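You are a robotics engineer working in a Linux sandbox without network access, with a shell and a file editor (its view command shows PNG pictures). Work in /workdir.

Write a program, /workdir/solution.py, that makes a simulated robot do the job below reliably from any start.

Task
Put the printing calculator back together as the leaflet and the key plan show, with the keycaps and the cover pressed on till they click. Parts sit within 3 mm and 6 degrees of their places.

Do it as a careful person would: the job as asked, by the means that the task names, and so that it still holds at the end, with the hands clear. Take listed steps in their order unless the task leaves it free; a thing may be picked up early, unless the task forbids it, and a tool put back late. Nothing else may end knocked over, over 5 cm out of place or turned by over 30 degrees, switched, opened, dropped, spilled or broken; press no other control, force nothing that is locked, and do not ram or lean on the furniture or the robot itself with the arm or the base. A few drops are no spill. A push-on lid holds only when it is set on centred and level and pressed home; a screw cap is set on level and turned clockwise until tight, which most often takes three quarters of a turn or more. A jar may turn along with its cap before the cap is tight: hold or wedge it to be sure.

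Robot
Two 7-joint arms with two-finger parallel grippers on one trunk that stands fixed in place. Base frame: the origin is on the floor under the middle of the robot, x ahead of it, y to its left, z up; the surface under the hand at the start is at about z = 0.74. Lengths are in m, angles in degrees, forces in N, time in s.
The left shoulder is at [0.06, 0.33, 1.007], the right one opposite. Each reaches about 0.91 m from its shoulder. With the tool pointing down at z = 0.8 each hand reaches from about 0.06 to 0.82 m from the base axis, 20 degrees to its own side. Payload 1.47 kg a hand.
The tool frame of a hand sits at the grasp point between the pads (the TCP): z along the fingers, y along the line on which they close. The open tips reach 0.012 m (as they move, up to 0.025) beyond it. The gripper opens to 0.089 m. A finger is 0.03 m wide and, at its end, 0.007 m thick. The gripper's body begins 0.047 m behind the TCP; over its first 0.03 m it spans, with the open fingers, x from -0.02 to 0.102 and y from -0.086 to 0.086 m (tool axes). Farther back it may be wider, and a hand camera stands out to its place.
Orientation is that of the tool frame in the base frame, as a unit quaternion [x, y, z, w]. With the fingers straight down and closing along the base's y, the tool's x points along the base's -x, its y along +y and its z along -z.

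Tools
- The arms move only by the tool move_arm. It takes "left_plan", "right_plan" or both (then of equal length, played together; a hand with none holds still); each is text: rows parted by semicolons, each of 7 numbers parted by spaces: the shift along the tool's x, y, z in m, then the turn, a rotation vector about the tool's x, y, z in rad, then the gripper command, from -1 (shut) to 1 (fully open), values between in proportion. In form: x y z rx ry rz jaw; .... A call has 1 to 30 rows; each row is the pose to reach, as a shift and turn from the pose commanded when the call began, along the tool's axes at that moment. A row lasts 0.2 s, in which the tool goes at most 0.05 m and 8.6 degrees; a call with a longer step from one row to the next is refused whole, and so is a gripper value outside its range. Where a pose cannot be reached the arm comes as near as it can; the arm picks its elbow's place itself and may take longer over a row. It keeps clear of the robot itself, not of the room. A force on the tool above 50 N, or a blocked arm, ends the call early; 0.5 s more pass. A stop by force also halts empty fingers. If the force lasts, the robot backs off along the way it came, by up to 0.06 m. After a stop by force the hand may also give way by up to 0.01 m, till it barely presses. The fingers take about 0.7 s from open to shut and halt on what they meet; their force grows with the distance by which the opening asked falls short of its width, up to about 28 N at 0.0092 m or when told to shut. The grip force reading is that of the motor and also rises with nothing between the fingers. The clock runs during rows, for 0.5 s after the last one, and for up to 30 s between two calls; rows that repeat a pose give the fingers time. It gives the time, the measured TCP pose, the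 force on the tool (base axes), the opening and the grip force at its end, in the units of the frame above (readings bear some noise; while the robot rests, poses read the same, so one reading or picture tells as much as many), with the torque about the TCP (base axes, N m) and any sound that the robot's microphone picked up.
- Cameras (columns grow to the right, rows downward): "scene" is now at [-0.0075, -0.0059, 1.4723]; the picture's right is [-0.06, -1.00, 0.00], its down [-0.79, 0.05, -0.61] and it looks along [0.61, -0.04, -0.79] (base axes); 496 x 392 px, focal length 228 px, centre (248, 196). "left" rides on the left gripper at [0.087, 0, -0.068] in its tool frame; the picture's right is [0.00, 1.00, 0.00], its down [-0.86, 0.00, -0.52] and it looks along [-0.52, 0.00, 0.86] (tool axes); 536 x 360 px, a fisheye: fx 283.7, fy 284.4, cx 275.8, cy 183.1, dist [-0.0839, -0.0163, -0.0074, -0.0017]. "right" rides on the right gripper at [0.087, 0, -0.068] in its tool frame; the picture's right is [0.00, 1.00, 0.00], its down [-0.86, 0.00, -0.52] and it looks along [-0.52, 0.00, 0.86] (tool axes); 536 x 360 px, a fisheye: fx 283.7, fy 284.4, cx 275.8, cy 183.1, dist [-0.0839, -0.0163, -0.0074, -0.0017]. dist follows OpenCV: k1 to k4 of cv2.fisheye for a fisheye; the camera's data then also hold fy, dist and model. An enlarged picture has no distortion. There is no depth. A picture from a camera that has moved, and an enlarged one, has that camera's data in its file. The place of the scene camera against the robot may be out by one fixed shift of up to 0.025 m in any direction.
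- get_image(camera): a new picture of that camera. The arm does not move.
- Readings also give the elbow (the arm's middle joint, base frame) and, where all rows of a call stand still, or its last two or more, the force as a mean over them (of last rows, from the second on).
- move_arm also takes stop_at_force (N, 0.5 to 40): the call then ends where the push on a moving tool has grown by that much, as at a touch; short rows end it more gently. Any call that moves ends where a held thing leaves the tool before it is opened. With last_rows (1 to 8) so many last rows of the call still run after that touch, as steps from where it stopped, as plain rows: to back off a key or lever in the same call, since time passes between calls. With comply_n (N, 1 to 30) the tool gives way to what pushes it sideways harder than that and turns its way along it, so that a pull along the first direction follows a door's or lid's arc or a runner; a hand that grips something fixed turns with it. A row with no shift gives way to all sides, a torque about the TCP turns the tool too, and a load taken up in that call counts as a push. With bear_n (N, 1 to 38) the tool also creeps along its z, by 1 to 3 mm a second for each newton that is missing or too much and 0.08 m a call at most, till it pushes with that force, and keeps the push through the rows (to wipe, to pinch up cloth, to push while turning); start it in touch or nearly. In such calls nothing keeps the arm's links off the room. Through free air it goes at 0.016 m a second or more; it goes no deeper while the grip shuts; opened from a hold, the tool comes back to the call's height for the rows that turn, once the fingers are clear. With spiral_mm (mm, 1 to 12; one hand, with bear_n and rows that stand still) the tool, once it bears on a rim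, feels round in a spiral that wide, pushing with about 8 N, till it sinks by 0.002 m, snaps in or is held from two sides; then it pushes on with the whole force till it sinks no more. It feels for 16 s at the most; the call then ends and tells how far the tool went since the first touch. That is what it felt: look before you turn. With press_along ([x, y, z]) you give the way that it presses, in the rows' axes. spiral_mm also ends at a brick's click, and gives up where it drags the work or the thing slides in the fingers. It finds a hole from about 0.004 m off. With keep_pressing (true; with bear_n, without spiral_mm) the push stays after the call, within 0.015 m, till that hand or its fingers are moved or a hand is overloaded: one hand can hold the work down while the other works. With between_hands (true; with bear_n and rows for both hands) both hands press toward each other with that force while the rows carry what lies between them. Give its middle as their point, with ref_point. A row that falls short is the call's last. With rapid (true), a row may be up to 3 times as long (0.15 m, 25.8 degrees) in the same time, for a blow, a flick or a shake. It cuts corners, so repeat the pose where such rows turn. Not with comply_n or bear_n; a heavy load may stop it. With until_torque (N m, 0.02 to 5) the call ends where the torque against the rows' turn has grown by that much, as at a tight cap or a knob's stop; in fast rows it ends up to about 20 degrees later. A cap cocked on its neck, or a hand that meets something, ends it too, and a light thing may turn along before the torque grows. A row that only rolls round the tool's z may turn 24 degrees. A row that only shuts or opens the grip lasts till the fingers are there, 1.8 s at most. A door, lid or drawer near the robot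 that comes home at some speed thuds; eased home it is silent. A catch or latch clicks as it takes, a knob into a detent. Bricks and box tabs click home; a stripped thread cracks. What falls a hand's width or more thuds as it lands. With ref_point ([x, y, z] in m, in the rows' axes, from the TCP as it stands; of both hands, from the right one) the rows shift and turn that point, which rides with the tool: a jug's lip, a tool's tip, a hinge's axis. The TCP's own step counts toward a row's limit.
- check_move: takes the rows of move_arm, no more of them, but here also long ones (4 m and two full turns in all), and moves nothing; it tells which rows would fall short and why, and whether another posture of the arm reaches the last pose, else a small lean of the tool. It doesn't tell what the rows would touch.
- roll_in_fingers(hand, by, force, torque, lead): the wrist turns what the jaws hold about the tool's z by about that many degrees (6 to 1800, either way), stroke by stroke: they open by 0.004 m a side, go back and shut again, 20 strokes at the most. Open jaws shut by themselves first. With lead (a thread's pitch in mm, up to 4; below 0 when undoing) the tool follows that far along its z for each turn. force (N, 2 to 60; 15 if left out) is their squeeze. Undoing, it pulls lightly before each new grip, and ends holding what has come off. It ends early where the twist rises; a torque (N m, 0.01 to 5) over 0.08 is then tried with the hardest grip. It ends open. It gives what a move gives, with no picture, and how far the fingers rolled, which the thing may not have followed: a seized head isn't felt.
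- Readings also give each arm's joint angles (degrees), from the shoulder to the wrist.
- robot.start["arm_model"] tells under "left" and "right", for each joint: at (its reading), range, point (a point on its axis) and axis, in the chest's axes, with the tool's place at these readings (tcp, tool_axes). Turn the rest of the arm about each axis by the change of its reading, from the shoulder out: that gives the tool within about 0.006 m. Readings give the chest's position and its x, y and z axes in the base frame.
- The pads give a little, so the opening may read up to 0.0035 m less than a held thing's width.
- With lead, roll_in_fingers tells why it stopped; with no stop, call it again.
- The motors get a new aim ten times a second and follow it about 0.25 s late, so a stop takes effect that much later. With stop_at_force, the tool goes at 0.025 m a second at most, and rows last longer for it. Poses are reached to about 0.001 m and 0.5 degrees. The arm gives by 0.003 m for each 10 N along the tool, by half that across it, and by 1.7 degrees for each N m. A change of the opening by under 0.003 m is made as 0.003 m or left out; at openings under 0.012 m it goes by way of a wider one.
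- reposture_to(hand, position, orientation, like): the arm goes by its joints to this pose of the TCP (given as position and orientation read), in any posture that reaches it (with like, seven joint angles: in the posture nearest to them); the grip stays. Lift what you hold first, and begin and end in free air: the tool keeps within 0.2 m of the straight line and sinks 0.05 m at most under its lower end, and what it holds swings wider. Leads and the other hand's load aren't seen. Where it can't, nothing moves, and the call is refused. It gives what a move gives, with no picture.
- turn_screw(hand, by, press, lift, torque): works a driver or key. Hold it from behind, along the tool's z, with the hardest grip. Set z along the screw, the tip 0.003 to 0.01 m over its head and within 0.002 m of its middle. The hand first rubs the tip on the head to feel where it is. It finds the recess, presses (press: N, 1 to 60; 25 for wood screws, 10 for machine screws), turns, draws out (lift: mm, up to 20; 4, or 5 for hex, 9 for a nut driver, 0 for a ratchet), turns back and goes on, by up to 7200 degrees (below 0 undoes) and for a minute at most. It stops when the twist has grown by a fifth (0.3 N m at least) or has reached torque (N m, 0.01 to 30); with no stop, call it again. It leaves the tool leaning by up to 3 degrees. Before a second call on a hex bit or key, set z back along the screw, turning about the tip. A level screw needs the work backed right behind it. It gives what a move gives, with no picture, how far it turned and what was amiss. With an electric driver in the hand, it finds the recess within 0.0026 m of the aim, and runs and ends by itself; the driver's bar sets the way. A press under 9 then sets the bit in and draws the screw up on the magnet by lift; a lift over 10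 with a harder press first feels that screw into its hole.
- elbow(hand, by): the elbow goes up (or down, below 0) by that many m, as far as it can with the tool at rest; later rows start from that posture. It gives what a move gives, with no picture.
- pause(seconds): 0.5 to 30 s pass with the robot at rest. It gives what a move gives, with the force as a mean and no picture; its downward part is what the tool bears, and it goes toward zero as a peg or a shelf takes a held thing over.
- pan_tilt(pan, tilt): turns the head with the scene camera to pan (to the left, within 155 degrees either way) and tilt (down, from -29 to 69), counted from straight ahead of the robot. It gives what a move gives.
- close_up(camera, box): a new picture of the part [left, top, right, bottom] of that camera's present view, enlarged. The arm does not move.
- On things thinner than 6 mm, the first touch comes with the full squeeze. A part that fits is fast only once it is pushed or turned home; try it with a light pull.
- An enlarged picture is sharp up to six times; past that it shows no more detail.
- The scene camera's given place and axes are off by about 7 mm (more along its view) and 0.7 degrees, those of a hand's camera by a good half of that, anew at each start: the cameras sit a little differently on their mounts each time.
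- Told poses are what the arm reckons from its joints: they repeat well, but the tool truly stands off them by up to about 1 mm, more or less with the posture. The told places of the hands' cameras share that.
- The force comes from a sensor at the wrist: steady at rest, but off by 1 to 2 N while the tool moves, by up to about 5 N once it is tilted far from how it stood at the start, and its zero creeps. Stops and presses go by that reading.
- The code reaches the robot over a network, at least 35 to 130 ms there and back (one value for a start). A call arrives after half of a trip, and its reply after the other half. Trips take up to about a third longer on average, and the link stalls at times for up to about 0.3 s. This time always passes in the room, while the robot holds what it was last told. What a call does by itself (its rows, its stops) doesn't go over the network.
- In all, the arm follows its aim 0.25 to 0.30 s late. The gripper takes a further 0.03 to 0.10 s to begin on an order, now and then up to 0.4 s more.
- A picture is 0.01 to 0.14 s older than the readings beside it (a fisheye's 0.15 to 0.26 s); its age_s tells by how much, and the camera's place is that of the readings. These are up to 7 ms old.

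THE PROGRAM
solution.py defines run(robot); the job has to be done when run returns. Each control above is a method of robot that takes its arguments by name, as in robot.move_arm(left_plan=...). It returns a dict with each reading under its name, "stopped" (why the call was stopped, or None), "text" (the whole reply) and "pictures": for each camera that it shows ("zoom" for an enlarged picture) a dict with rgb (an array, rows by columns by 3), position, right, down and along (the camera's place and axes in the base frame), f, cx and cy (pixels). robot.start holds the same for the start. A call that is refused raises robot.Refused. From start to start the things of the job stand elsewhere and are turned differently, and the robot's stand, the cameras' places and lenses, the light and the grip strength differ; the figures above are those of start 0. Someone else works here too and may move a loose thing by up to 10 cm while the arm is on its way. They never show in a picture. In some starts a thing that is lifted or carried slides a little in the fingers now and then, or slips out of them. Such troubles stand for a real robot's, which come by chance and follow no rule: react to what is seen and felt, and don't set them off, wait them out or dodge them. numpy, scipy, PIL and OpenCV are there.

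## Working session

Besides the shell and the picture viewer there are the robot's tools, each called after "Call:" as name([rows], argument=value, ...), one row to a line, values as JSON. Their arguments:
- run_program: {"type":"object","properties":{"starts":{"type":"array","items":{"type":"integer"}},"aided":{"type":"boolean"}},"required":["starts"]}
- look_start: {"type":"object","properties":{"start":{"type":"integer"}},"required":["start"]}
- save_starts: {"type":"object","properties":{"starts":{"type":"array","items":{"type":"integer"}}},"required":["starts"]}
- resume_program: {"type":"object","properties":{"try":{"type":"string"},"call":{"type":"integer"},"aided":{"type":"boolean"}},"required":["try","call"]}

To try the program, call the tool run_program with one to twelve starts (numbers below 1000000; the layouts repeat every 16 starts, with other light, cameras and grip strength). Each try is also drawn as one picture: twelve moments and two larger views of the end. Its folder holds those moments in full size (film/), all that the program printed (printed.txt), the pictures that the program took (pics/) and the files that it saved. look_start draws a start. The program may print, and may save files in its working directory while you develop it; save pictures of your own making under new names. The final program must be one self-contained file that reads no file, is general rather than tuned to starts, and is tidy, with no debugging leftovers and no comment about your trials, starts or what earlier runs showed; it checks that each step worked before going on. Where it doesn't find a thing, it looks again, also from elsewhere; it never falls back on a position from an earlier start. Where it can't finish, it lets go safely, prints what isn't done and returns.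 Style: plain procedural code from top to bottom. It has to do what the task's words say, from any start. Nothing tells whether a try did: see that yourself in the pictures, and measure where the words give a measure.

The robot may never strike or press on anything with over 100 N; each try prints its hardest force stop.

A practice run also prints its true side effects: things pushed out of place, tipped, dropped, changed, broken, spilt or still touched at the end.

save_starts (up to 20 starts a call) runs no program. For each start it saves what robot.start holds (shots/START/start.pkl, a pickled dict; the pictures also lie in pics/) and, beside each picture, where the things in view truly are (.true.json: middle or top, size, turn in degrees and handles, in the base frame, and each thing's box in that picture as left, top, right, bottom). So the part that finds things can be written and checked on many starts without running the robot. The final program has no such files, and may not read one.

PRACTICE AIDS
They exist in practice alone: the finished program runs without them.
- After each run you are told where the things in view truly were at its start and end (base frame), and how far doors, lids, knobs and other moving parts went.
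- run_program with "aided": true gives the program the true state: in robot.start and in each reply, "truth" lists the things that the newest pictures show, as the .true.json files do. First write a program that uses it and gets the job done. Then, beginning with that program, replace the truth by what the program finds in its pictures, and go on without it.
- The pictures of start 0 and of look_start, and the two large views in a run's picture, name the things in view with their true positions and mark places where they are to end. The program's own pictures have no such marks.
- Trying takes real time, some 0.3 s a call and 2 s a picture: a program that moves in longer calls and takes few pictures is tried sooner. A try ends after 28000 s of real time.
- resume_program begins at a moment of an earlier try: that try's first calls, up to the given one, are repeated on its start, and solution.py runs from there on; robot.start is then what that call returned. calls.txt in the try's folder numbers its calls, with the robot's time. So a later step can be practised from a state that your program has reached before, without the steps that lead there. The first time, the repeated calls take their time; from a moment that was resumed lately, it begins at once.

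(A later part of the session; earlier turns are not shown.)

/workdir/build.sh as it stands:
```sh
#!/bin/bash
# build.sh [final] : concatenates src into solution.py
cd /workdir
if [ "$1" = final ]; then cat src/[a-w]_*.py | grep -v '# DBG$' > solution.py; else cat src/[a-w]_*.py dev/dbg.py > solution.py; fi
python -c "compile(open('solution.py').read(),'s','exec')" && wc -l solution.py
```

View /workdir/tmp/a.png

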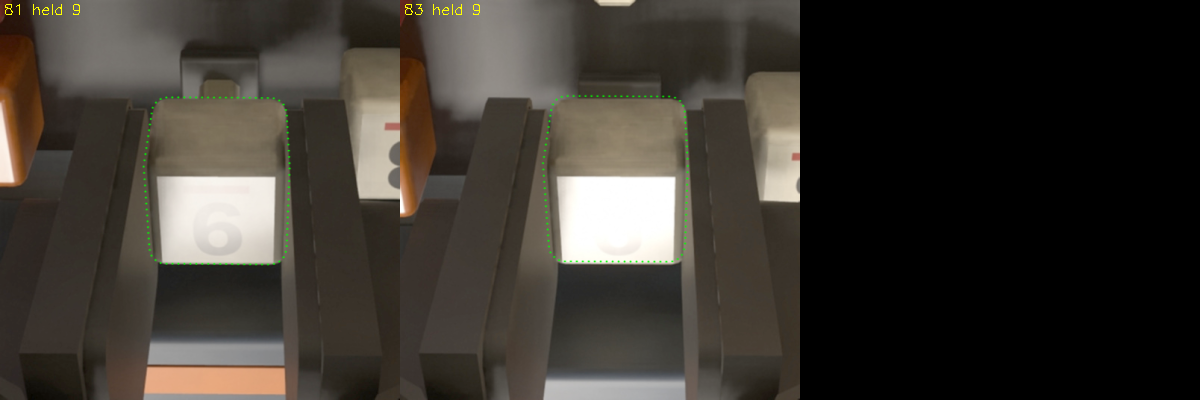

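```bash
cd /workdir && grep "   held" runs/02[0-9]_*/out.txt runs/030_*/out.txt | awk '$3!="platen" && $3!="roll" && $3!="cover" && $3!="cartridge" && $5<0.96' | cut -c1-170; cat src/d_models.py | sed -n 1,217p
```

```text
runs/025_start86/out.txt:   held 2 share 0.94 (0.0, 0.0) change [-0.87  0.15  0.56  0.04 -0.97 -0.04]
runs/026_start13/out.txt:   held 9 share 0.95 (0.0, 0.0) change [ 0.49 -0.7   0.02 -0.12  0.93 -0.03]
runs/030_start93/out.txt:   held 9 share 0.75 (9.0, 9.0) change False
# ---------------------------------------------------------------- what the things look like

LIGHTER, DARKER, PURPLER = (1, 1, 1), (-1, -1, -1), (1, -2, 1)
STEMS = {key: (x, y) for row, y in zip(("7 8 9", "4 5 6", "1 2 3", "0 00 ."), (-22.4, -49.4, -76.4, -103.4))
         for key, x in zip(row.split(), (-58, -31, -4))}

# Outlines of the legends as x,y in steps of 0.0504 mm, the ink on the left; a slash parts two outlines.
LEGENDS = {
    "0": "-5,92 11,90 21,77 26,42 23,-10 14,-30 -1,-35 -14,-31 -24,-17 -28,17 -26,68 -17,87 / -8,119 -34,112 -51,91 "
         "-60,56 -61,10 -54,-23 -41,-47 -20,-60 8,-62 32,-53 49,-30 58,3 59,47 53,81 40,104 20,117",
    "00": "54,78 68,72 74,45 72,-4 58,-19 39,-13 33,14 34,57 40,73 / -54,78 -41,72 -35,50 -36,4 -42,-13 -56,-18 "
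          "-70,-11 -75,15 -74,58 -67,73 / 46,98 26,90 12,69 8,33 11,-2 21,-24 36,-35 56,-38 75,-33 89,-19 97,4 99,39 "
          "95,66 85,85 70,96 / -59,98 -78,93 -91,79 -99,56 -100,22 -96,-4 -87,-24 -72,-35 -50,-38 -31,-31 -17,-15 "
          "-10,8 -9,43 -15,70 -25,87 -38,95",
    ".": "4,36 -22,28 -36,8 -37,-12 -27,-30 -9,-41 9,-41 29,-29 40,-4 29,23",
    "1": "22,119 -12,119 -56,89 -56,63 -17,87 -13,84 -13,-32 -16,-36 -57,-36 -57,-61 63,-61 63,-36 25,-36 22,-31",
    "2": "-39,111 -56,93 -63,70 -30,67 -18,89 2,93 19,85 22,64 13,47 -44,-5 -63,-33 -63,-59 59,-59 59,-33 -20,-32 "
         "-21,-23 45,34 57,63 53,92 38,110 13,119 -16,119",
    "3": "-18,118 -42,109 -57,92 -62,73 -30,71 -20,88 -2,93 15,88 22,75 20,57 8,46 -20,43 -20,19 12,15 25,2 25,-17 "
         "17,-30 0,-34 -20,-30 -33,-9 -63,-12 -64,-18 -55,-39 -35,-55 -9,-61 23,-59 48,-46 61,-19 56,13 26,32 51,50 "
         "57,77 50,98 34,112 12,119",
    "4": "13,86 12,1 -37,1 -40,6 / 6,119 -69,2 -70,-20 -68,-24 12,-24 13,-60 41,-61 45,-58 45,-25 69,-23 69,0 45,2 "
         "45,119",
    "5": "-52,119 -54,116 -60,21 -28,20 -11,32 8,32 23,19 28,-3 21,-24 5,-34 -19,-32 -33,-13 -65,-16 -61,-31 -48,-48 "
         "-26,-59 6,-61 30,-55 48,-42 59,-24 62,0 59,24 47,45 27,57 1,60 -26,50 -23,90 -19,94 51,94 51,119",
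    "6": "-6,28 18,24 27,2 23,-24 6,-36 -15,-31 -27,-8 -24,16 / -3,120 -29,112 -49,91 -60,60 -62,15 -57,-18 -43,-43 "
         "-23,-57 2,-61 28,-57 48,-43 58,-21 60,7 52,32 32,50 1,54 -29,38 -25,70 -11,90 10,93 26,76 55,80 46,102 "
         "28,116",
    "7": "59,119 -62,119 -62,91 21,91 24,87 -16,22 -33,-24 -37,-60 -3,-61 11,8 59,93",
    "8": "-14,22 11,22 26,8 26,-21 14,-36 -10,-37 -27,-25 -28,5 / -13,95 7,96 20,86 23,63 14,48 -9,46 -23,57 -24,82 / "
         "-21,118 -47,106 -60,83 -56,55 -33,34 -57,17 -64,-9 -58,-36 -40,-53 -14,-61 16,-60 42,-51 58,-31 62,-4 54,19 "
         "31,35 51,51 58,74 52,98 36,112 13,119",
    "9": "-5,94 16,86 25,59 18,37 -2,28 -21,35 -30,57 -25,83 / -9,120 -34,114 -51,101 -61,81 -63,51 -53,23 -32,6 -3,4 "
         "27,20 21,-15 7,-32 -15,-34 -30,-16 -60,-20 -50,-43 -32,-57 -2,-62 27,-54 46,-33 57,-1 59,45 53,80 40,104 "
         "19,117",
}


def block(x0, x1, y0, y1, z0, z1):
    return np.array([[x, y, z] for x in (x0, x1) for y in (y0, y1) for z in (z0, z1)], float)


def box(size, centre=(0, 0, 0)):
    return block(-1, 1, -1, 1, -1, 1) * size / 2 + centre


def grid(xs, ys, z):
    return np.array([[x, y, z] for x in xs for y in ys], float)


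def lattice(corners, step):
    sides = [np.linspace(low, high, int((high - low) / step) + 2) for low, high in zip(corners.min(0), corners.max(0))]
    return np.array(list(product(*sides)))


def rounded(size, radius, centre=(0, 0, 0)):
    a, b = np.meshgrid(*[np.linspace(0, np.pi / 2, 5)] * 2)
    corner = np.stack([np.cos(a) * np.cos(b), np.sin(a) * np.cos(b), np.sin(b)], -1).reshape(-1, 3) * radius
    return np.vstack([(corner + np.array(size) / 2 - radius) * sign for sign in box(2)]) + centre


def disc(radius, z=0.0, count=48):
    angle = np.linspace(0, 2 * np.pi, count, endpoint=False)
    return np.c_[radius * np.cos(angle), radius * np.sin(angle), np.full(count, z)]


def cylinder(x0, x1, radius):
    return np.vstack([disc(radius, x0), disc(radius, x1)])[:, ::-1]


def rim(x, y, z):
    """Points along the four sides of a rectangle."""
    along = np.linspace(-0.8, 0.8, 5)
    return np.vstack([grid(along * x, (-y, y), z), grid((-x, x), along * y, z)])


def edge(points, step=None, weight=1.0, flat=False, behind=()):
    """An outline to be matched: that of the points' hull, or the flat polygon itself.

    step is its change of colour, and behind lists the blocks of the same thing that may hide it.
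    """
    return SimpleNamespace(points=np.asarray(points, float), step=step, weight=weight, flat=flat, behind=behind)


def legend_outlines(key):
    outlines = [np.array([point.split(",") for point in text.split()], float) for text in LEGENDS[key].split("/")]
    return [np.c_[points[::-1] * 0.0504, np.full(len(points), 7.7)] for points in outlines]


RED_BAR = edge(block(-4.06, 4.06, -5.83, -4.62, 7.7, 7.7), (0, -1, -1))
CAP_BODY = np.vstack([rounded((18, 18, 15), 2.1), block(-7.2, 7.2, -7.2, 7.2, 7.7, 7.7)])
COVER_BODY = np.vstack([rounded((150, 56, 28.6), 2.6), block(-75, 75, -28, 28, -14.3, -14.3)])

FALLS = [turn("x", 180), turn("x", 90), turn("x", -90), turn("y", 90), turn("y", -90)]
FACES_UP = [np.eye(4)] + FALLS
ANY_TURNS = [frame(rotation=axes) for axes in Rotation.random(100, 1).as_matrix()]

# A part has its origin in its middle, the calculator and the wooden rest have it on the table.
# looks: points on the thing, with the colours that they show.
# holds: for each way to grip it, the heading of the pads, its width between them, their depth and their shift.
# rim, free: how far above its seat it first meets the calculator, and where it may be let go.
# clear: the share of its outlines that shows when it is between the fingers.
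# falls: the ways in which it may have turned over when it has been dropped.
KINDS = {
    "platen": SimpleNamespace(
        size=np.array([85, 16, 16]), period=180, grain=2.0, rim=15, free=0, clear=0.64,
        round=True, clicks=False, falls=[],
        looks=[("black slate", grid(np.linspace(-30, 30, 9), (-4, 0, 4), 0)),
               ("white grey slate", grid((-39, -36, 36, 39), [0], 0))],
        edges=[edge(cylinder(-32.2, 32.2, 7.88), DARKER), edge(cylinder(32.2, 42.5, 3), behind=[box((63, 14, 14))]),
               edge(cylinder(-42.5, -32.2, 3), behind=[box((63, 14, 14))])],
        holds=[(0, 16, depth, along) for depth in (13, 10.5) for along in (0, -12, 12)]),
    "cartridge": SimpleNamespace(
        size=np.array([26, 30, 22]), period=180, grain=1.5, rim=8, free=0, clear=0.8,
        round=False, clicks=False, falls=FALLS,
        looks=[("purple", rim(10.5, 12.5, 11))],
        edges=[edge(rounded((26, 29.8, 22), 1.4)), edge(disc(7, 11.3), LIGHTER, behind=[box((24, 28, 20.4))])],
        holds=[(yaw, width, 11, along) for along in (0, -8, 8) for yaw, width in ((0, 30), (90, 26))]),
    "cover": SimpleNamespace(
        size=np.array([150, 56, 28.6]), period=360, grain=3.0, rim=5.5, free=1.5, clear=0.75,
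        round=False, clicks=True, falls=[],
        looks=[("slate black", grid(np.linspace(-70, 70, 7), (-10, 3, 23), 14)),
               ("red wood", grid(np.linspace(-60, 60, 7), [-19], 14))],
        edges=[edge(COVER_BODY), edge(block(-68, 68, -22, -16, 14.4, 14.4), (1, 0.2, -0.3)),
               edge(block(-56, 8, 12, 17, 14.4, 14.4), DARKER)],
        holds=[(0, 56, depth, along) for depth in (11, 7) for along in (0, -20, 20)]),
    "roll": SimpleNamespace(
        size=np.array([57, 48, 48]), period=180, grain=2.5, rim=18, free=0, clear=0.72,
        round=True, clicks=False, falls=FALLS[4:],
        looks=[("white grey", np.vstack([rim(25, 20, 0), grid((-25, 0, 25), [0], 21), grid((-25, 25), [0], -15)]))],
        edges=[edge(cylinder(-28.5, 28.5, 24), (-0.3, 0.2, 1))],
        holds=[(90, 57, 27, 0), (0, 48, 30, 0)]),
    "cap": SimpleNamespace(
        size=np.array([18, 18, 15]), period=90, grain=1.5, rim=10.5, free=7.2, clear=0.88,
        round=False, clicks=True, falls=FALLS,
        looks=[("white grey", rim(7, 7, 7))],
        edges=[edge(CAP_BODY, (0.2, 0.5, 1))],
        holds=[(yaw, 18, depth, along) for depth in (10, 6.5) for along in (0, -8, 8) for yaw in (0, 90)]),
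    "holder": SimpleNamespace(
        size=np.array([33.2, 37.2, 8]), period=360, round=False, holds=[(0, 37.2, 6.5, 0), (90, 33.2, 6.5, 0)]),
    "fork": SimpleNamespace(
        size=np.array([6, 18, 20.6]), period=360, round=False, holds=[(90, 6, 10, 0)]),
    "calculator": SimpleNamespace(
        size=np.array([170, 244, 0]), period=360, grain=5.0,
        looks=[("black slate", grid((-72, -44, -17, 15), (-36, -63, -90), 36)),
               ("grey", grid((25, 50, 75), (70, 90, 110), 30)), ("blue", grid((33, 60), (-72, -90, -108), 39)),
               ("red", grid([33], (-22, -49), 39)), ("wood", rim(97, 133, 15))]),
    "rest": SimpleNamespace(
        size=np.array([200, 60, 0]), period=360, grain=2.5,
        looks=[("shade", grid((-75, -25), (-10, 10), 5)), ("shade", grid((32, 50, 68), (-21.5, 21.5), 4)),
               ("wood", rim(92, 24, 4))]),
}

# Where each part belongs on the calculator, in the order of the leaflet.
SEATS = {"platen": shift(-24, 30, 43.6), "cartridge": shift(44.1, 30, 41), "cover": shift(0, 30, 45),
         "roll": shift(-24, 92, 54), **{key: shift(x, y, 40) for key, (x, y) in STEMS.items()}}

FUNCTION_KEYS = [((33, -22.4), 18, (1, 0.4, 0)), ((60, -22.4), 18, LIGHTER), ((33, -49.4), 18, (1, 0, 0)),
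                 ((60, -49.4), 18, LIGHTER), ((33, -89.9), 45, (0, 0.4, 1)), ((60, -89.9), 45, (0, 0.4, 1))]
CALCULATOR_EDGES = [edge(block(-75.05, 76.08, -117.3, -8.16, 30.2, 30.2), DARKER),
                    edge(block(29.3, 36.1, -48, -44.8, 46.1, 46.1), LIGHTER)]
CALCULATOR_EDGES += [edge(rounded((18, length, 15), 2.1, (*at, 38.5)), step, 0.4) for at, length, step in FUNCTION_KEYS]
BAY = edge(block(-69.1, 69.1, 6.07, 53.92, 30.3, 30.3), DARKER)
STEM = np.vstack([grid((-a, a), (-b, b), z) for a, b, z in
                  ((2, 2, 43), (3, 2, 42), (2, 3, 42), (3, 2, 34), (2, 3, 34), (2, 2, 33))])
DECK = 30
CASE = block(-85, 85, -122, 120, 0, DECK)
HANDLES = {"holder": shift(44.1, 30, 34), "fork": shift(12, 30, 40.3)}
KEY_BLOCKS = [box((18, length, 16), (*at, 38)) for at, length, _ in FUNCTION_KEYS]
CRADLE = [block(-58, 10, 66, 118, 30, 42), block(-58, -54, 66, 118, 30, 48), block(6, 10, 66, 118, 30, 48)]
CALCULATOR_BLOCKS = [CASE, block(-63, -57, 21, 39, 30, 50.6)] + CRADLE + KEY_BLOCKS
CALCULATOR_BLOCKS += [apply(pose, box(KINDS[name].size)) for name, pose in HANDLES.items()]
CALCULATOR_BLOCKS += [box((6, 6, 13), (*at, 36.5)) for at in STEMS.values()]
REST_BLOCKS = [block(-100, 100, -30, 30, 0, 4)] + [box((5, 5, 10), at) for at in grid((-75, -25), (-10, 10), 5)]
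REST_BLOCKS += [box((50, 5, 10), at) for at in grid([50], (-21.5, 21.5), 5)]


def kind_of(name):
    return KINDS["cap" if name in STEMS else name]


def edges_of(name):
    """The outlines by which a part that is known by name is measured."""
    if name in STEMS:
        return [RED_BAR] + [edge(points, DARKER, flat=True) for points in legend_outlines(name)]
    return [edge(KINDS[name].edges[0].points)] if name == "roll" else KINDS[name].edges


def size_in(name, pose):
    """The part's extent along the axes in which its pose is given."""
    return abs(pose[:3, :3]) @ kind_of(name).size


def core_of(name):
    """Points that lie well inside the part."""
    kind = kind_of(name)
    return lattice(box(kind.size * (0.95, 0.3, 0.3) if kind.round else kind.size - 4), 4)


def tumbled(name, pose):
    return abs(pose[2, 0]) > 0.7 if kind_of(name).round else pose[2, 2] < 0.7


def face_up(pose):
    return np.argmax([fall[2, :3] @ pose[2, :3] for fall in FACES_UP])


def aloft(name, pose):
    """Whether the part lies on something higher than the wooden rest."""
    return pose[2, 3] - size_in(name, pose)[2] / 2 > TABLE + 18


def lying(name, place, yaw, fall=np.eye(4)):
    """The pose of the part on the table at this place, after it has fallen over so."""
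    return on_table(*place[:2], yaw) @ shift(z=size_in(name, fall)[2] / 2) @ fall
```

```bash
cd /workdir && ./build.sh final && python tmp/lint.py; awk 'length>120' solution.py; grep -n -i "DBG\|snap(\|tell(\| P(\|open(\|pickle\|truth\|start [0-9]\|runs/" solution.py; md5sum solution.py; cp solution.py old/final1.py; sed -n 1,260p solution.py
```

```text
1862 solution.py
unused top ['run']
spot unused {'score'}
way_aside unused {'pose'}
81c0b1e756c1c815b7ae73f20810e112  solution.py
"""Reassembles the printing calculator: platen, cartridge, cover, roll, then the keycaps row by row.

Lengths are in millimetres and angles in degrees; poses are 4 x 4 matrices in the base frame.
"""
from functools import cache
from itertools import product
from types import SimpleNamespace

import cv2
import numpy as np
from numpy.linalg import inv, norm
from scipy.optimize import least_squares
from scipy.spatial.transform import Rotation

TABLE = 740.0
HANDS = ("left", "right")
SIDE = {"left": 1, "right": -1}
OTHER = {"left": "right", "right": "left"}


# ---------------------------------------------------------------- poses

def frame(position=(0, 0, 0), rotation=np.eye(3)):
    pose = np.eye(4)
    pose[:3, :3], pose[:3, 3] = rotation, position
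    return pose


def shift(x=0.0, y=0.0, z=0.0):
    return frame((x, y, z))


def turn(axis, angle):
    return frame(rotation=Rotation.from_euler(axis, angle, degrees=True).as_matrix())


def twist(six):
    return frame(six[:3], Rotation.from_rotvec(np.radians(six[3:])).as_matrix())


def untwist(pose):
    return np.r_[pose[:3, 3], np.degrees(Rotation.from_matrix(pose[:3, :3]).as_rotvec())]


def apply(pose, points):
    return np.asarray(points, float) @ pose[:3, :3].T + pose[:3, 3]


def blend(a, b, part):
    return a @ twist(untwist(inv(a) @ b) * part)


def apart(a, b):
    """Distance and angle between two poses."""
    six = untwist(inv(a) @ b)
    return norm(six[:3]), norm(six[3:])


def nearest(poses, to):
    """The one of the poses that is turned least against the given one."""
    return min(poses, key=lambda pose: apart(pose, to)[1])


def unit(vector):
    return np.asarray(vector, float) / norm(vector)


def heading(pose):
    return np.degrees(np.arctan2(pose[1, 0], pose[0, 0]))


def on_table(x, y, yaw=0.0):
    return shift(x, y, TABLE) @ turn("z", yaw)


# ---------------------------------------------------------------- moving the arms

UPPER_ARM, FOREARM, WRIST_BEHIND, WRIST_BESIDE = 297.7, 351.2, 247.0, 76.0
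SHOULDER_CRANK, ELBOW_CRANK = 10.2, 22.95
MOST_STRETCH, MOST_SPIN = 641.0, 158.0
FULL_GAP = 89.0
TRAVEL_HEIGHT = TABLE + 160
DOWN = np.array([0.0, 0.0, -1.0])


def tool_pose(job, hand):
    rotation = Rotation.from_quat(job.reading[hand + "_orientation"]).as_matrix()
    return frame(np.array(job.reading[hand + "_position"]) * 1000, rotation)


def finger_gap(job, hand):
    return job.reading[hand + "_finger_gap"] * 1000


def tip_length(gap):
    """How far the fingertips reach beyond the TCP at this opening."""
    return np.sqrt(50.3 ** 2 - ((gap - 21) / 2) ** 2) - 25.2


def wrist(job, hand, poses):
    """Distance from shoulder to wrist, and angle of the last joint, for each tool pose."""
    out = poses[..., :3, 3] - WRIST_BEHIND * poses[..., :3, 2] - job.shoulder[hand]
    x, y, z = np.einsum("...i,...ij->j...", out, poses[..., :3, :3])
    return np.hypot(np.hypot(x, y) - WRIST_BESIDE, z), np.degrees(np.arctan2(y, x))


def within_reach(job, hand, poses):
    stretch, spin = wrist(job, hand, poses)
    return (200 < stretch) & (stretch < MOST_STRETCH) & (abs(spin) < MOST_SPIN)


def tool_at(job, hand, position, pointing, spin):
    """The tool pose with this position, direction of the fingers and angle of the last joint."""
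    z = unit(pointing)
    y = unit(np.cross(z, position - WRIST_BEHIND * z - job.shoulder[hand]))
    return frame(position, np.c_[np.cross(y, z), y, z]) @ turn("z", -spin)


def corner_angle(a, b, opposite):
    return np.degrees(np.arccos(np.clip((a * a + b * b - opposite ** 2) / (2 * a * b), -1, 1)))


def posture(job, hand, pose):
    """Joint angles near those that reach the pose with the elbow up and the wrist not flipped."""
    stretch, spin = wrist(job, hand, pose)
    x, y, z = apply(pose @ turn("z", spin), (-WRIST_BESIDE, 0, -WRIST_BEHIND)) - job.shoulder[hand]
    bearing, rise, lean = np.degrees(np.arctan2((y, z, pose[:2, 2] @ unit((x, y))), (x, np.hypot(x, y), -pose[2, 2])))
    shoulder = 90 - rise - corner_angle(UPPER_ARM, stretch, FOREARM) - SHOULDER_CRANK
    elbow = corner_angle(UPPER_ARM, FOREARM, stretch) - ELBOW_CRANK
    return [-SIDE[hand] * bearing, shoulder, 0, 180 - elbow, 0, elbow - shoulder - lean, SIDE[hand] * spin]


def swing(job, hand, poses):
    """Takes the tool to the last of the poses by the arm's joints, or through all of them if that is refused."""
    goal = poses[-1]
    try:
        job.reading = job.robot.reposture_to(
            hand=hand, position=(goal[:3, 3] / 1000).tolist(), like=[float(v) for v in posture(job, hand, goal)],
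            orientation=Rotation.from_matrix(goal[:3, :3]).as_quat().tolist())
    except job.robot.Refused:
        return follow(job, hand, poses)
    job.aim[hand] = tool_pose(job, hand) if job.reading["stopped"] else goal
    return not job.reading["stopped"]


def follow(job, hand, poses, gap=None, pace=40.0, **options):
    """Moves the tool through the poses on straight lines; tells whether it arrived."""
    if gap is not None:
        job.gap[hand] = gap
    jaw = job.gap[hand] / FULL_GAP * 2 - 1
    steps, last = [], job.aim[hand]
    for pose in poses:
        distance, angle = apart(last, pose)
        count = int(max(distance / pace, angle / 8)) + 1
        steps += [blend(last, pose, (i + 1) / count) for i in range(count)]
        last = pose
    steps += [last] * 2
    for first in range(0, len(steps), 21):
        batch = steps[first:first + 21]
        rows = [untwist(inv(job.aim[hand]) @ step) for step in batch]
        text = "; ".join(" ".join(f"{v:.5f}" for v in (*row[:3] / 1000, *np.radians(row[3:]), jaw)) for row in rows)
        job.reading = job.robot.move_arm(**{hand + "_plan": text}, **options)
        job.heard += str(job.reading.get("heard", ""))
        if job.reading["stopped"] or "out of reach" in job.reading["text"]:
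            job.aim[hand] = tool_pose(job, hand)
            return False
        job.aim[hand] = batch[-1]
    return True


# ---------------------------------------------------------------- pictures

WOOD = np.array([150.0, 103.0, 58.0])


def camera_pose(picture):
    axes = Rotation.from_matrix(np.c_[picture["right"], picture["down"], picture["along"]]).as_matrix()
    return frame(np.array(picture["position"]) * 1000, axes)


def lens_pixels(lens, points):
    """Where points, given in the camera's frame, lie in its whole picture."""
    x, y, z = points.T
    aside = np.hypot(x, y) + 1e-9
    angle = np.arctan2(aside, z)
    bent = angle * np.polyval(np.r_[lens["dist"][::-1], 1], angle ** 2) if "dist" in lens else np.tan(angle)
    return np.c_[x, y] * (lens["f"] * bent / aside)[:, None] + (lens["cx"], lens["cy"])


def close_up(job, camera, points):
    """An enlarged picture that holds the points, with the camera's pose and the gripper's blocks in front of it."""
    lens = job.lens[camera]
    told = tool_pose(job, camera) @ job.seat[camera] if camera in HANDS else camera_pose(lens)
    seen = apply(inv(told @ job.mount[camera]), points)
    seen[:, 2] = np.maximum(seen[:, 2], norm(seen[:, :2], axis=1) / 0.9)
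    spots = lens_pixels(lens, seen)
    size = np.array(lens["rgb"].shape[1::-1])
    low, high = np.clip(spots.min(0), 0, size), np.clip(spots.max(0), 0, size)
    half = np.clip(high - low, size[0] / 6, size) / 2
    middle = np.clip((low + high) / 2, half, size - half)
    reply = job.robot.close_up(camera=camera, box=[int(v) for v in np.r_[middle - half, middle + half]])
    picture = reply["pictures"]["zoom"]
    return SimpleNamespace(told=camera_pose(picture), pose=camera_pose(picture) @ job.mount[camera], f=picture["f"],
                           centre=np.array([picture["cx"], picture["cy"]]),
                           image=cv2.GaussianBlur(picture["rgb"].astype(np.float32), (0, 0), 0.8),
                           gripper=own_gripper(job, camera) if camera in HANDS else [])


def pixels(view, points, pose=np.eye(4)):
    seen = apply(inv(view.pose) @ pose, points)
    return seen[..., :2] / np.maximum(seen[..., 2:], 1) * view.f + view.centre


def sample(image, spots):
    count = spots.size // 2
    sheet = np.resize((spots - 0.5).astype(np.float32), (count // 512 + 1, 512, 2))
    values = cv2.remap(image, sheet, None, cv2.INTER_LINEAR, borderMode=cv2.BORDER_REPLICATE)
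    return values.reshape(-1, *image.shape[2:])[:count].reshape(spots.shape[:-1] + image.shape[2:])


def projection(view):
    """The matrix that takes a direction from the camera to its column and row in the view's image."""
    return np.c_[np.eye(3, 2) * view.f, (*view.centre - 0.5, 1)] @ view.pose[:3, :3].T


def top_view(views, low, high):
    """The views, all taken from one point, redrawn as one that looks straight down on a rectangle of the table.

    Each of its pixels spans a millimetre; ground tells where they lie.
    """
    eye = views[0].pose[:3, 3]
    x, y = np.meshgrid(np.float32(np.arange(low[0], high[0]) + 0.5), np.float32(np.arange(high[1], low[1], -1) - 0.5))
    top = SimpleNamespace(pose=shift(*eye) @ turn("x", 180), f=eye[2] - TABLE, gripper=views[0].gripper,
                          centre=np.array([eye[0] - low[0], high[1] - eye[1]]),
                          ground=np.dstack([x, y, np.full_like(x, TABLE)]), image=np.zeros((*x.shape, 3), np.float32))
    best = np.zeros_like(x)
    for view in views:
        warp = projection(top) @ inv(projection(view))
        border = np.pad(np.zeros(np.subtract(view.image.shape[:2], 2), bool), 1, constant_values=True)
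        inside = cv2.warpPerspective(distance_map(border), warp, x.shape[::-1])
        blurred = cv2.GaussianBlur(view.image, (0, 0), 0.4 * view.f / norm(eye - (x.mean(), y.mean(), TABLE)))
        np.copyto(top.image, cv2.warpPerspective(blurred, warp, x.shape[::-1]), where=(inside > best)[..., None])
        best = np.maximum(best, inside)
    top.seen, top.colours = best > 0, colour_maps(top.image)
    return top


# ---------------------------------------------------------------- what the things look like

LIGHTER, DARKER, PURPLER = (1, 1, 1), (-1, -1, -1), (1, -2, 1)
STEMS = {key: (x, y) for row, y in zip(("7 8 9", "4 5 6", "1 2 3", "0 00 ."), (-22.4, -49.4, -76.4, -103.4))
         for key, x in zip(row.split(), (-58, -31, -4))}

# Outlines of the legends as x,y in steps of 0.0504 mm, the ink on the left; a slash parts two outlines.
LEGENDS = {
    "0": "-5,92 11,90 21,77 26,42 23,-10 14,-30 -1,-35 -14,-31 -24,-17 -28,17 -26,68 -17,87 / -8,119 -34,112 -51,91 "
         "-60,56 -61,10 -54,-23 -41,-47 -20,-60 8,-62 32,-53 49,-30 58,3 59,47 53,81 40,104 20,117",
    "00": "54,78 68,72 74,45 72,-4 58,-19 39,-13 33,14 34,57 40,73 / -54,78 -41,72 -35,50 -36,4 -42,-13 -56,-18 "
          "-70,-11 -75,15 -74,58 -67,73 / 46,98 26,90 12,69 8,33 11,-2 21,-24 36,-35 56,-38 75,-33 89,-19 97,4 99,39 "
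          "95,66 85,85 70,96 / -59,98 -78,93 -91,79 -99,56 -100,22 -96,-4 -87,-24 -72,-35 -50,-38 -31,-31 -17,-15 "
```

```bash
cd /workdir && cat src/e_see.py src/f_room.py
```

```text
# ---------------------------------------------------------------- finding things in pictures

PALETTE = {"wood": (145, 100, 56), "white": (205, 185, 145), "grey": (112, 118, 105), "slate": (65, 68, 64),
           "black": (38, 35, 29), "purple": (85, 42, 85), "red": (190, 75, 32), "blue": (42, 70, 118)}


def tones(rgb):
    r, g, b = np.moveaxis(np.log(np.asarray(rgb, np.float32) + 8), -1, 0)
    return np.stack([g / 0.3, (b - r) / 0.17, (g - (r + b) / 2) / 0.15], -1)


def colour_maps(image):
    """For each colour of the palette, how much each pixel shows it, with the table's wood as the white balance."""
    lit = image[::3, ::3][image[::3, ::3, 0] > 25]
    wood = WOOD
    if len(lit):
        warmth = tones(lit)[:, 1]
        wood = np.median(lit[warmth < np.percentile(warmth, 15) + 0.7], axis=0)
    seen = tones(image * np.float32(WOOD / wood))
    likeness = np.array([(1 + ((seen - tones(rgb)) ** 2).sum(-1) / 4) ** -3 for rgb in PALETTE.values()])
    likeness /= likeness.sum(0)
    return dict(zip(PALETTE, likeness), ground=likeness[0])


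def covered(view, blocks):
    """The pixels that the blocks cover."""
    mask = np.zeros(view.image.shape[:2], np.uint8)
    for pose, corners in blocks:
        cv2.fillConvexPoly(mask, cv2.convexHull(pixels(view, corners, pose).astype(np.int32)), 1)
    return mask > 0


def distance_map(mask):
    return cv2.distanceTransform((~mask).astype(np.uint8), cv2.DIST_L2, 5)


def grown(mask, by):
    return distance_map(mask) <= by


def shrunk(mask, by):
    return distance_map(~mask) > by


def known_parts(job):
    return {**job.loose, **{name: job.calculator @ SEATS[name] for name in job.fitted}}


def clutter_maps(job, view, name):
    """Colour maps for a part that may lie on anything: all but its main colour is ground, and its likes are blanked."""
    maps, scale = colour_maps(view.image), view.f / (view.pose[2, 3] - TABLE)
    colours = kind_of(name).looks[0][0]
    main, *lesser = colours.split()
    likes = [(pose, box(kind_of(other).size)) for other, pose in known_parts(job).items()
             if kind_of(other).looks[0][0] == colours]
    blank = covered(view, likes + view.gripper) | grown(shrunk(maps["wood"] > 0.5, 8 * scale), 9 * scale)
    maps = {colour: picture * ~blank * (colour not in lesser) for colour, picture in maps.items()}
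    return {**maps, "ground": 1 - maps[main]}


def shows(view, picture, points):
    """The values of a map of the view at these points; 0 outside it."""
    spots = pixels(view, points)
    return sample(picture, spots) * ((spots > 0) & (spots < picture.shape[::-1])).all(-1)


def spot(views, name, places, lifts=(0,), most=1):
    """The likeliest poses, with their scores, of a thing of this kind near one of the places (x, y).

    lifts are the heights above the table at which it may lie.
    """
    kind = kind_of(name)
    x, y, z = kind.size / 2
    centres = np.vstack([np.c_[places, np.full(len(places), TABLE + lift + z)] for lift in lifts])
    if name != "rest":
        centres = centres[shows(views[0], views[0].colours["wood"], centres) < 0.8]
    if not len(centres):
        return []
    yaws = np.arange(0, kind.period, min(7.5, 200 * kind.grain / norm(kind.size[:2])))
    scores = np.zeros((len(yaws), len(centres)))
    for view in views:
        looks = [(sum(view.colours[colour] for colour in colours.split()), points) for colours, points in kind.looks]
        for score, yaw in zip(scores, yaws):
            turned = turn("z", yaw)
            shares = [shows(view, tint, centres[:, None] + apply(turned, points)).mean(1) for tint, points in looks]
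            if z:
                around = [apply(turned, rim(x + 2 * kind.grain, y + 2 * kind.grain, at)) for at in (-z, z)]
                shares.append(shows(view, view.colours["ground"], centres[:, None, None] + around).max(1).mean(1))
            score += np.prod(np.add(shares, 0.05), axis=0) / len(views)
    found = []
    while len(found) < most and scores.max() > 0.1:
        i, j = np.unravel_index(scores.argmax(), scores.shape)
        found.append((scores[i, j], shift(*centres[j]) @ turn("z", yaws[i])))
        scores[:, norm(centres - centres[j], axis=1) < max(1.9 * y, x)] = 0
    return found


def places_near(centre, radius, grain):
    steps = np.arange(-radius, radius + 0.1, grain)
    return grid(centre[0] + steps, centre[1] + steps, 0)[:, :2]


def hidden(eye, points, blocks):
    """Which points lie behind one of the blocks, each given as its pose and its corners."""
    behind = np.zeros(len(points), bool)
    for pose, corners in blocks:
        start, end = apply(inv(pose), points), apply(inv(pose), eye)
        low, high = (corners.min(0) - 0.6 - start) / (end - start), (corners.max(0) + 0.6 - start) / (end - start)
        enter, leave = np.minimum(low, high).max(1), np.maximum(low, high).min(1)
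        behind |= (enter < leave) & (enter > 0) & (enter < 1)
    return behind


def outline(view, pose, shape):
    """Points along the outline of a shape as the view shows it, and the outward directions in the picture."""
    spots = pixels(view, shape.points, pose)
    order = np.arange(len(spots)) if shape.flat else cv2.convexHull(np.float32(spots), returnPoints=False).ravel()
    order = np.r_[order, order[0]]
    sides = np.diff(spots[order], axis=0)
    lengths = norm(sides, axis=1) + 1e-9
    corners = np.r_[0, np.cumsum(lengths)]
    at = np.arange(2, corners[-1], max(4, corners[-1] / 400))
    side = np.searchsorted(corners, at) - 1
    part = ((at - corners[side]) / lengths[side])[:, None]
    points = shape.points[order[side]] * (1 - part) + shape.points[order[side + 1]] * part
    return points, np.c_[sides[side, 1], -sides[side, 0]] / lengths[side, None]


def find_edges(view, pose, shapes, reach, blocks):
    """For points on the shapes' outlines, the strongest fitting edge within reach in the picture."""
    found = []
    for shape in shapes:
        points, outward = outline(view, pose, shape)
        spots = pixels(view, points, pose)
        scale = view.f / np.maximum(apply(inv(view.pose) @ pose, points)[:, 2], 10)
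        span = np.maximum(reach * scale, 2.5)[:, None]
        keep = ((spots > span) & (spots < view.image.shape[1::-1] - span)).all(1)
        in_front = [*blocks, *view.gripper, *((pose, own) for own in shape.behind)]
        keep[keep] = ~hidden(view.pose[:3, 3], apply(pose, points[keep]), in_front)
        if not keep.any():
            continue
        points, outward, spots, scale, span = points[keep], outward[keep], spots[keep], scale[keep], span[keep]
        across = np.linspace(-1, 1, int(np.clip(4 * span.max(), 11, 161)) | 1)
        offsets = span * across
        profile = sample(view.image, spots[:, None] + offsets[..., None] * outward[:, None])
        slope = np.gradient(profile, axis=1) / (span[..., None] * (across[1] - across[0]))
        strength = norm(slope, axis=2) if shape.step is None else -slope @ unit(shape.step)
        best = (strength * (1 - 0.4 * across ** 2)).argmax(1)[:, None]
        peak = np.take_along_axis(strength, best, 1)
        near_peak = abs(offsets - np.take_along_axis(offsets, best, 1)) < 2
        share = np.clip(strength - 0.6 * peak, 0, None) * near_peak + 1e-9
        at = spots + outward * ((share * offsets).sum(1) / share.sum(1))[:, None]
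        clear = (peak[:, 0] > 2) & (best[:, 0] > 0) & (best[:, 0] < len(across) - 1)
        found.append((points, at, outward, shape.weight * clear * np.clip(peak[:, 0] / 12, 0.2, 1), scale))
    return [np.concatenate(column) for column in zip(*found)]


def misses(sightings, pose):
    """By how many pixels the outlines' points lie outside the edges that were found for them."""
    return np.concatenate([((pixels(view, points, pose) - at) * outward).sum(1)
                           for view, points, at, outward, *_ in sightings])


def fit(views, pose, shapes, sigma, reaches, blocks=()):
    """Refines a pose till the shapes' outlines lie on the views' edges; also gives the share of them that does.

    sigma tells how far the pose may be off, along and about its own axes.
    """
    prior, trust = pose, np.array(sigma, float) ** -2
    for reach in reaches:
        sightings = [(view, *found) for view in views if (found := find_edges(view, pose, shapes, reach, blocks))]
        if sum(np.count_nonzero(weight) for *_, weight, _ in sightings) < 8:
            return pose, 0.0
        weight, scale = np.hstack([sighting[4:] for sighting in sightings])
        for tolerance in (0.5, 0.5, 0.2, 0.2, 0.2):
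            miss = misses(sightings, pose)
            slope = np.stack([misses(sightings, pose @ twist(step)) - miss for step in np.eye(6) * 0.01], 1) / 0.01
            noise = np.maximum(reach * scale * tolerance, 0.7)
            count = weight / (1 + (miss / noise) ** 2) ** 2 / noise ** 2 / 10
            pull = slope.T @ (count * miss) + trust * untwist(inv(prior) @ pose)
            pose = pose @ twist(-np.linalg.solve(slope.T @ (count[:, None] * slope) + np.diag(trust), pull))
    return pose, np.mean((weight > 0) & (abs(miss) < np.maximum(1.2, 0.3 * scale)))


def leeway(name, along, about):
    """A sigma for fit, with no turn about the axis of a round part."""
    return np.r_[np.ones(3) * along, np.array([0.001 if kind_of(name).round else 1, 1, 1]) * about]


def face_picture(outlines):
    ink = np.zeros((280, 280), np.uint8)
    cv2.fillPoly(ink, [np.round(points[:, :2] * 20 + 139.5).astype(np.int32) for points in outlines], 255)
    return cv2.GaussianBlur(cv2.resize(ink, (56, 56), interpolation=cv2.INTER_AREA).astype(np.float32), (0, 0), 1)


FACES = {key: face_picture(legend_outlines(key) + [RED_BAR.points[[0, 2, 6, 4]]]) for key in LEGENDS}
FACES["socket"] = face_picture([box(6.5)[[0, 2, 6, 4]]])


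def facing(view, pose):
    """How squarely the view sees the top of the part in this pose: from 1 to -1, where it sees the underside."""
    return unit(view.pose[:3, 3] - pose[:3, 3]) @ pose[:3, 2]


def read_key(view, pose):
    """The likeness, the legend (or "socket") and the full pose of the cap whose outline fits this pose."""
    if facing(view, pose) < 0:
        pose = pose @ turn("x", 180)
    steps = np.arange(-8.125, 8.25, 0.25)
    label = np.stack(np.broadcast_arrays(steps, steps[:, None], 7.7), -1)
    readings = []
    for yaw in (0, 90, 180, 270):
        green = sample(view.image, pixels(view, label, pose @ turn("z", yaw)))[..., 1] + 5
        ink = 1 - green / cv2.morphologyEx(green, cv2.MORPH_CLOSE, np.ones((31, 31)))
        readings += [(cv2.matchTemplate(ink, FACES[key], cv2.TM_CCOEFF_NORMED).max(), key, yaw) for key in FACES]
    likeness, key, yaw = max(readings)
    if DEBUG: DEBUG.append(sorted(readings)[-2:])  # DBG
    return likeness, key, pose @ turn("z", yaw) @ turn("x", 180 * (key == "socket"))


# For fit: the sigma of a calculator that has not been moved, and the reaches for a pose that is nearly right.
NEARBY, FINE = (3, 3, 2, 0.3, 0.3, 1), (2.5, 1.5, 0.8, 0.5)


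def fit_calculator(job, view, pose, sigma, reaches, blocks=()):
    """Fits the calculator, with the cover and the caps that are on it by now."""
    shapes = CALCULATOR_EDGES + [edge(STEM + (*STEMS[key], 0), LIGHTER) for key in STEMS if key not in job.fitted]
    shapes += [] if "cover" in job.fitted else [BAY]
    for name in job.fitted:
        marks = edges_of(name) if name in STEMS else edges_of(name)[1:] if name == "cover" else []
        shapes += [edge(apply(SEATS[name], shape.points), shape.step, 0.3, shape.flat) for shape in marks]
    own = [(pose @ inv(job.calculator) @ at, corners) for at, corners in calculator_blocks(job)]
    return fit([view], pose, shapes, sigma, reaches, own + list(blocks))


def find_calculator(job, view, places):
    """The calculator's pose, if the view shows it standing near one of the places."""
    best, best_share = None, 0.6
    for _, guess in spot([view], "calculator", places):
        for start in sorted(places_near((0, 0), 20, 10), key=norm):
            pose, share = fit_calculator(job, view, guess @ shift(*start), (10, 10, 10, 0.7, 0.7, 3), (7, 4, 2, 1, 0.6))
            if share > best_share:
                best, best_share = pose, share
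            if share > 0.8:
                break
    P("   calculator found", best_share)  # DBG
    return best


# ---------------------------------------------------------------- room for the gripper

BOARD_HEIGHT, BOARD_SLOPE = 280.0, 0.6
GRIPPER_BODY = [block(-26, 26, -54, 54, -85, -47), block(26, 106, -17, 17, -100, -58),
                block(-58, 50, -54, 54, -250, -85)]


def finger_blocks(gap):
    tip, face = tip_length(gap), gap / 2
    finger = [block(-13, 13, face, face + 8, tip - 3, tip), block(-16, 16, face, face + 8, tip - 42, tip - 3),
              block(-8.5, 8.5, face + 8, face + 15, tip - 42, tip - 8),
              block(-10, 10, face, face + 35, tip - 62, tip - 46), block(-10, 10, face, face + 53, tip - 80, tip - 62)]
    return finger + [corners * (1, -1, 1) for corners in finger]


@cache
def gripper_points(gap):
    return np.vstack([lattice(corners, 5 if corners[:, 2].max() > 0 else 12) for corners in finger_blocks(gap)]
                     + [lattice(corners, 30) for corners in GRIPPER_BODY])


def own_gripper(job, hand):
    return [(tool_pose(job, hand), corners) for corners in finger_blocks(finger_gap(job, hand)) + GRIPPER_BODY[:1]]


def calculator_blocks(job):
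    return ([(job.calculator, corners) for corners in CALCULATOR_BLOCKS]
            + [(job.calculator @ SEATS[name], box(kind_of(name).size)) for name in job.fitted])


def rest_blocks(job):
    return [] if job.rest is None else [(job.rest, corners) for corners in REST_BLOCKS]


def loose_blocks(job, but=None):
    return [(pose, box(kind_of(name).size)) for name, pose in job.loose.items() if name != but]


def obstacles(job, but=None):
    return calculator_blocks(job) + rest_blocks(job) + loose_blocks(job, but)


def distances(points, blocks):
    """How far each point is from the nearest of the blocks, each given as its pose and its corners."""
    least = np.full(len(points), np.inf)
    for pose, corners in blocks:
        local = (points - pose[:3, 3]) @ pose[:3, :3]
        outside = np.maximum(np.maximum(corners.min(0) - local, local - corners.max(0)), 0)
        least = np.minimum(least, (outside ** 2).sum(1))
    return np.sqrt(least)


def board_distances(job, points):
    """How far each point is from the leaflet and the key plan, which lean back."""
    height = points[:, 2] - TABLE
    feet = points - np.outer(height, (BOARD_SLOPE, 0, 1))
    return np.where(height < BOARD_HEIGHT, sample(job.map.to_boards, pixels(job.map, feet)), np.inf)


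def room(job, tool, gap, blocks):
    """The gripper's least distance from the table, the boards and the blocks."""
    points = apply(tool, gripper_points(gap))
    low = points[points[:, 2] < TABLE + 90]
    return min(points[:, 2].min() - TABLE, board_distances(job, points).min() - 5,
               distances(low, blocks).min(initial=99))


# ---------------------------------------------------------------- going from place to place

def drawn_in(job, hand, pose):
    """The pose, drawn toward the shoulder as far as the arm's reach and the boards demand."""
    step = shift(*unit((job.shoulder[hand] - pose[:3, 3])[:2]) * 4)
    for _ in range(40):
        clear = job.map is None or board_distances(job, apply(pose, gripper_points(FULL_GAP))).min() > 15
        if clear and wrist(job, hand, pose)[0] < MOST_STRETCH:
            break
        pose = step @ pose
    return pose


def way_up(job, hand, pose):
    poses = [pose]
    while poses[-1][2, 3] < TRAVEL_HEIGHT - 1:
        poses.append(drawn_in(job, hand, shift(z=min(30, TRAVEL_HEIGHT - poses[-1][2, 3])) @ poses[-1]))
    return poses


def travel(job, hand, goal, gap=None):
    """Takes the tool over everything on the table to the goal, turning the way its last joint allows."""
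    up, down = way_up(job, hand, job.aim[hand]), way_up(job, hand, goal)[::-1]
    a, b = up[-1], down[0]
    joint = job.reading[hand + "_joint angles"][6] * SIDE[hand]
    spin_a = joint + (wrist(job, hand, a)[1] - joint + 180) % 360 - 180
    spin_b = wrist(job, hand, b)[1]
    count = int(max(apart(a, b)[0] / 38, (abs(spin_b - spin_a) + apart(a, b)[0] / 8) / 7)) + 1
    across = [tool_at(job, hand, (a + t * (b - a))[:3, 3], (a + t * (b - a))[:3, 2], spin_a + t * (spin_b - spin_a))
              for t in np.arange(1, count) / count]
    across = [drawn_in(job, hand, pose) for pose in across] + [b]
    legs = np.array_split(np.array(across), min(int(apart(a, b)[0] / 320) + 1, len(across)))
    return ((len(up) == 1 or follow(job, hand, up[1:])) and all(swing(job, hand, leg) for leg in legs)
            and follow(job, hand, down, gap, pace=30))


def park(job, hand):
    """Takes the hand out of the way of the other one and of the scene camera."""
    place = np.array([230, 580 * SIDE[hand], TABLE + 270])
    if norm(job.aim[hand][:3, 3] - place) > 10:
        spin = np.clip(job.reading[hand + "_joint angles"][6] * SIDE[hand], -90, 90)
        travel(job, hand, tool_at(job, hand, place, DOWN, spin))


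def go(job, hand, goal, gap=None):
    park(job, OTHER[hand])
    return travel(job, hand, goal, gap)
```

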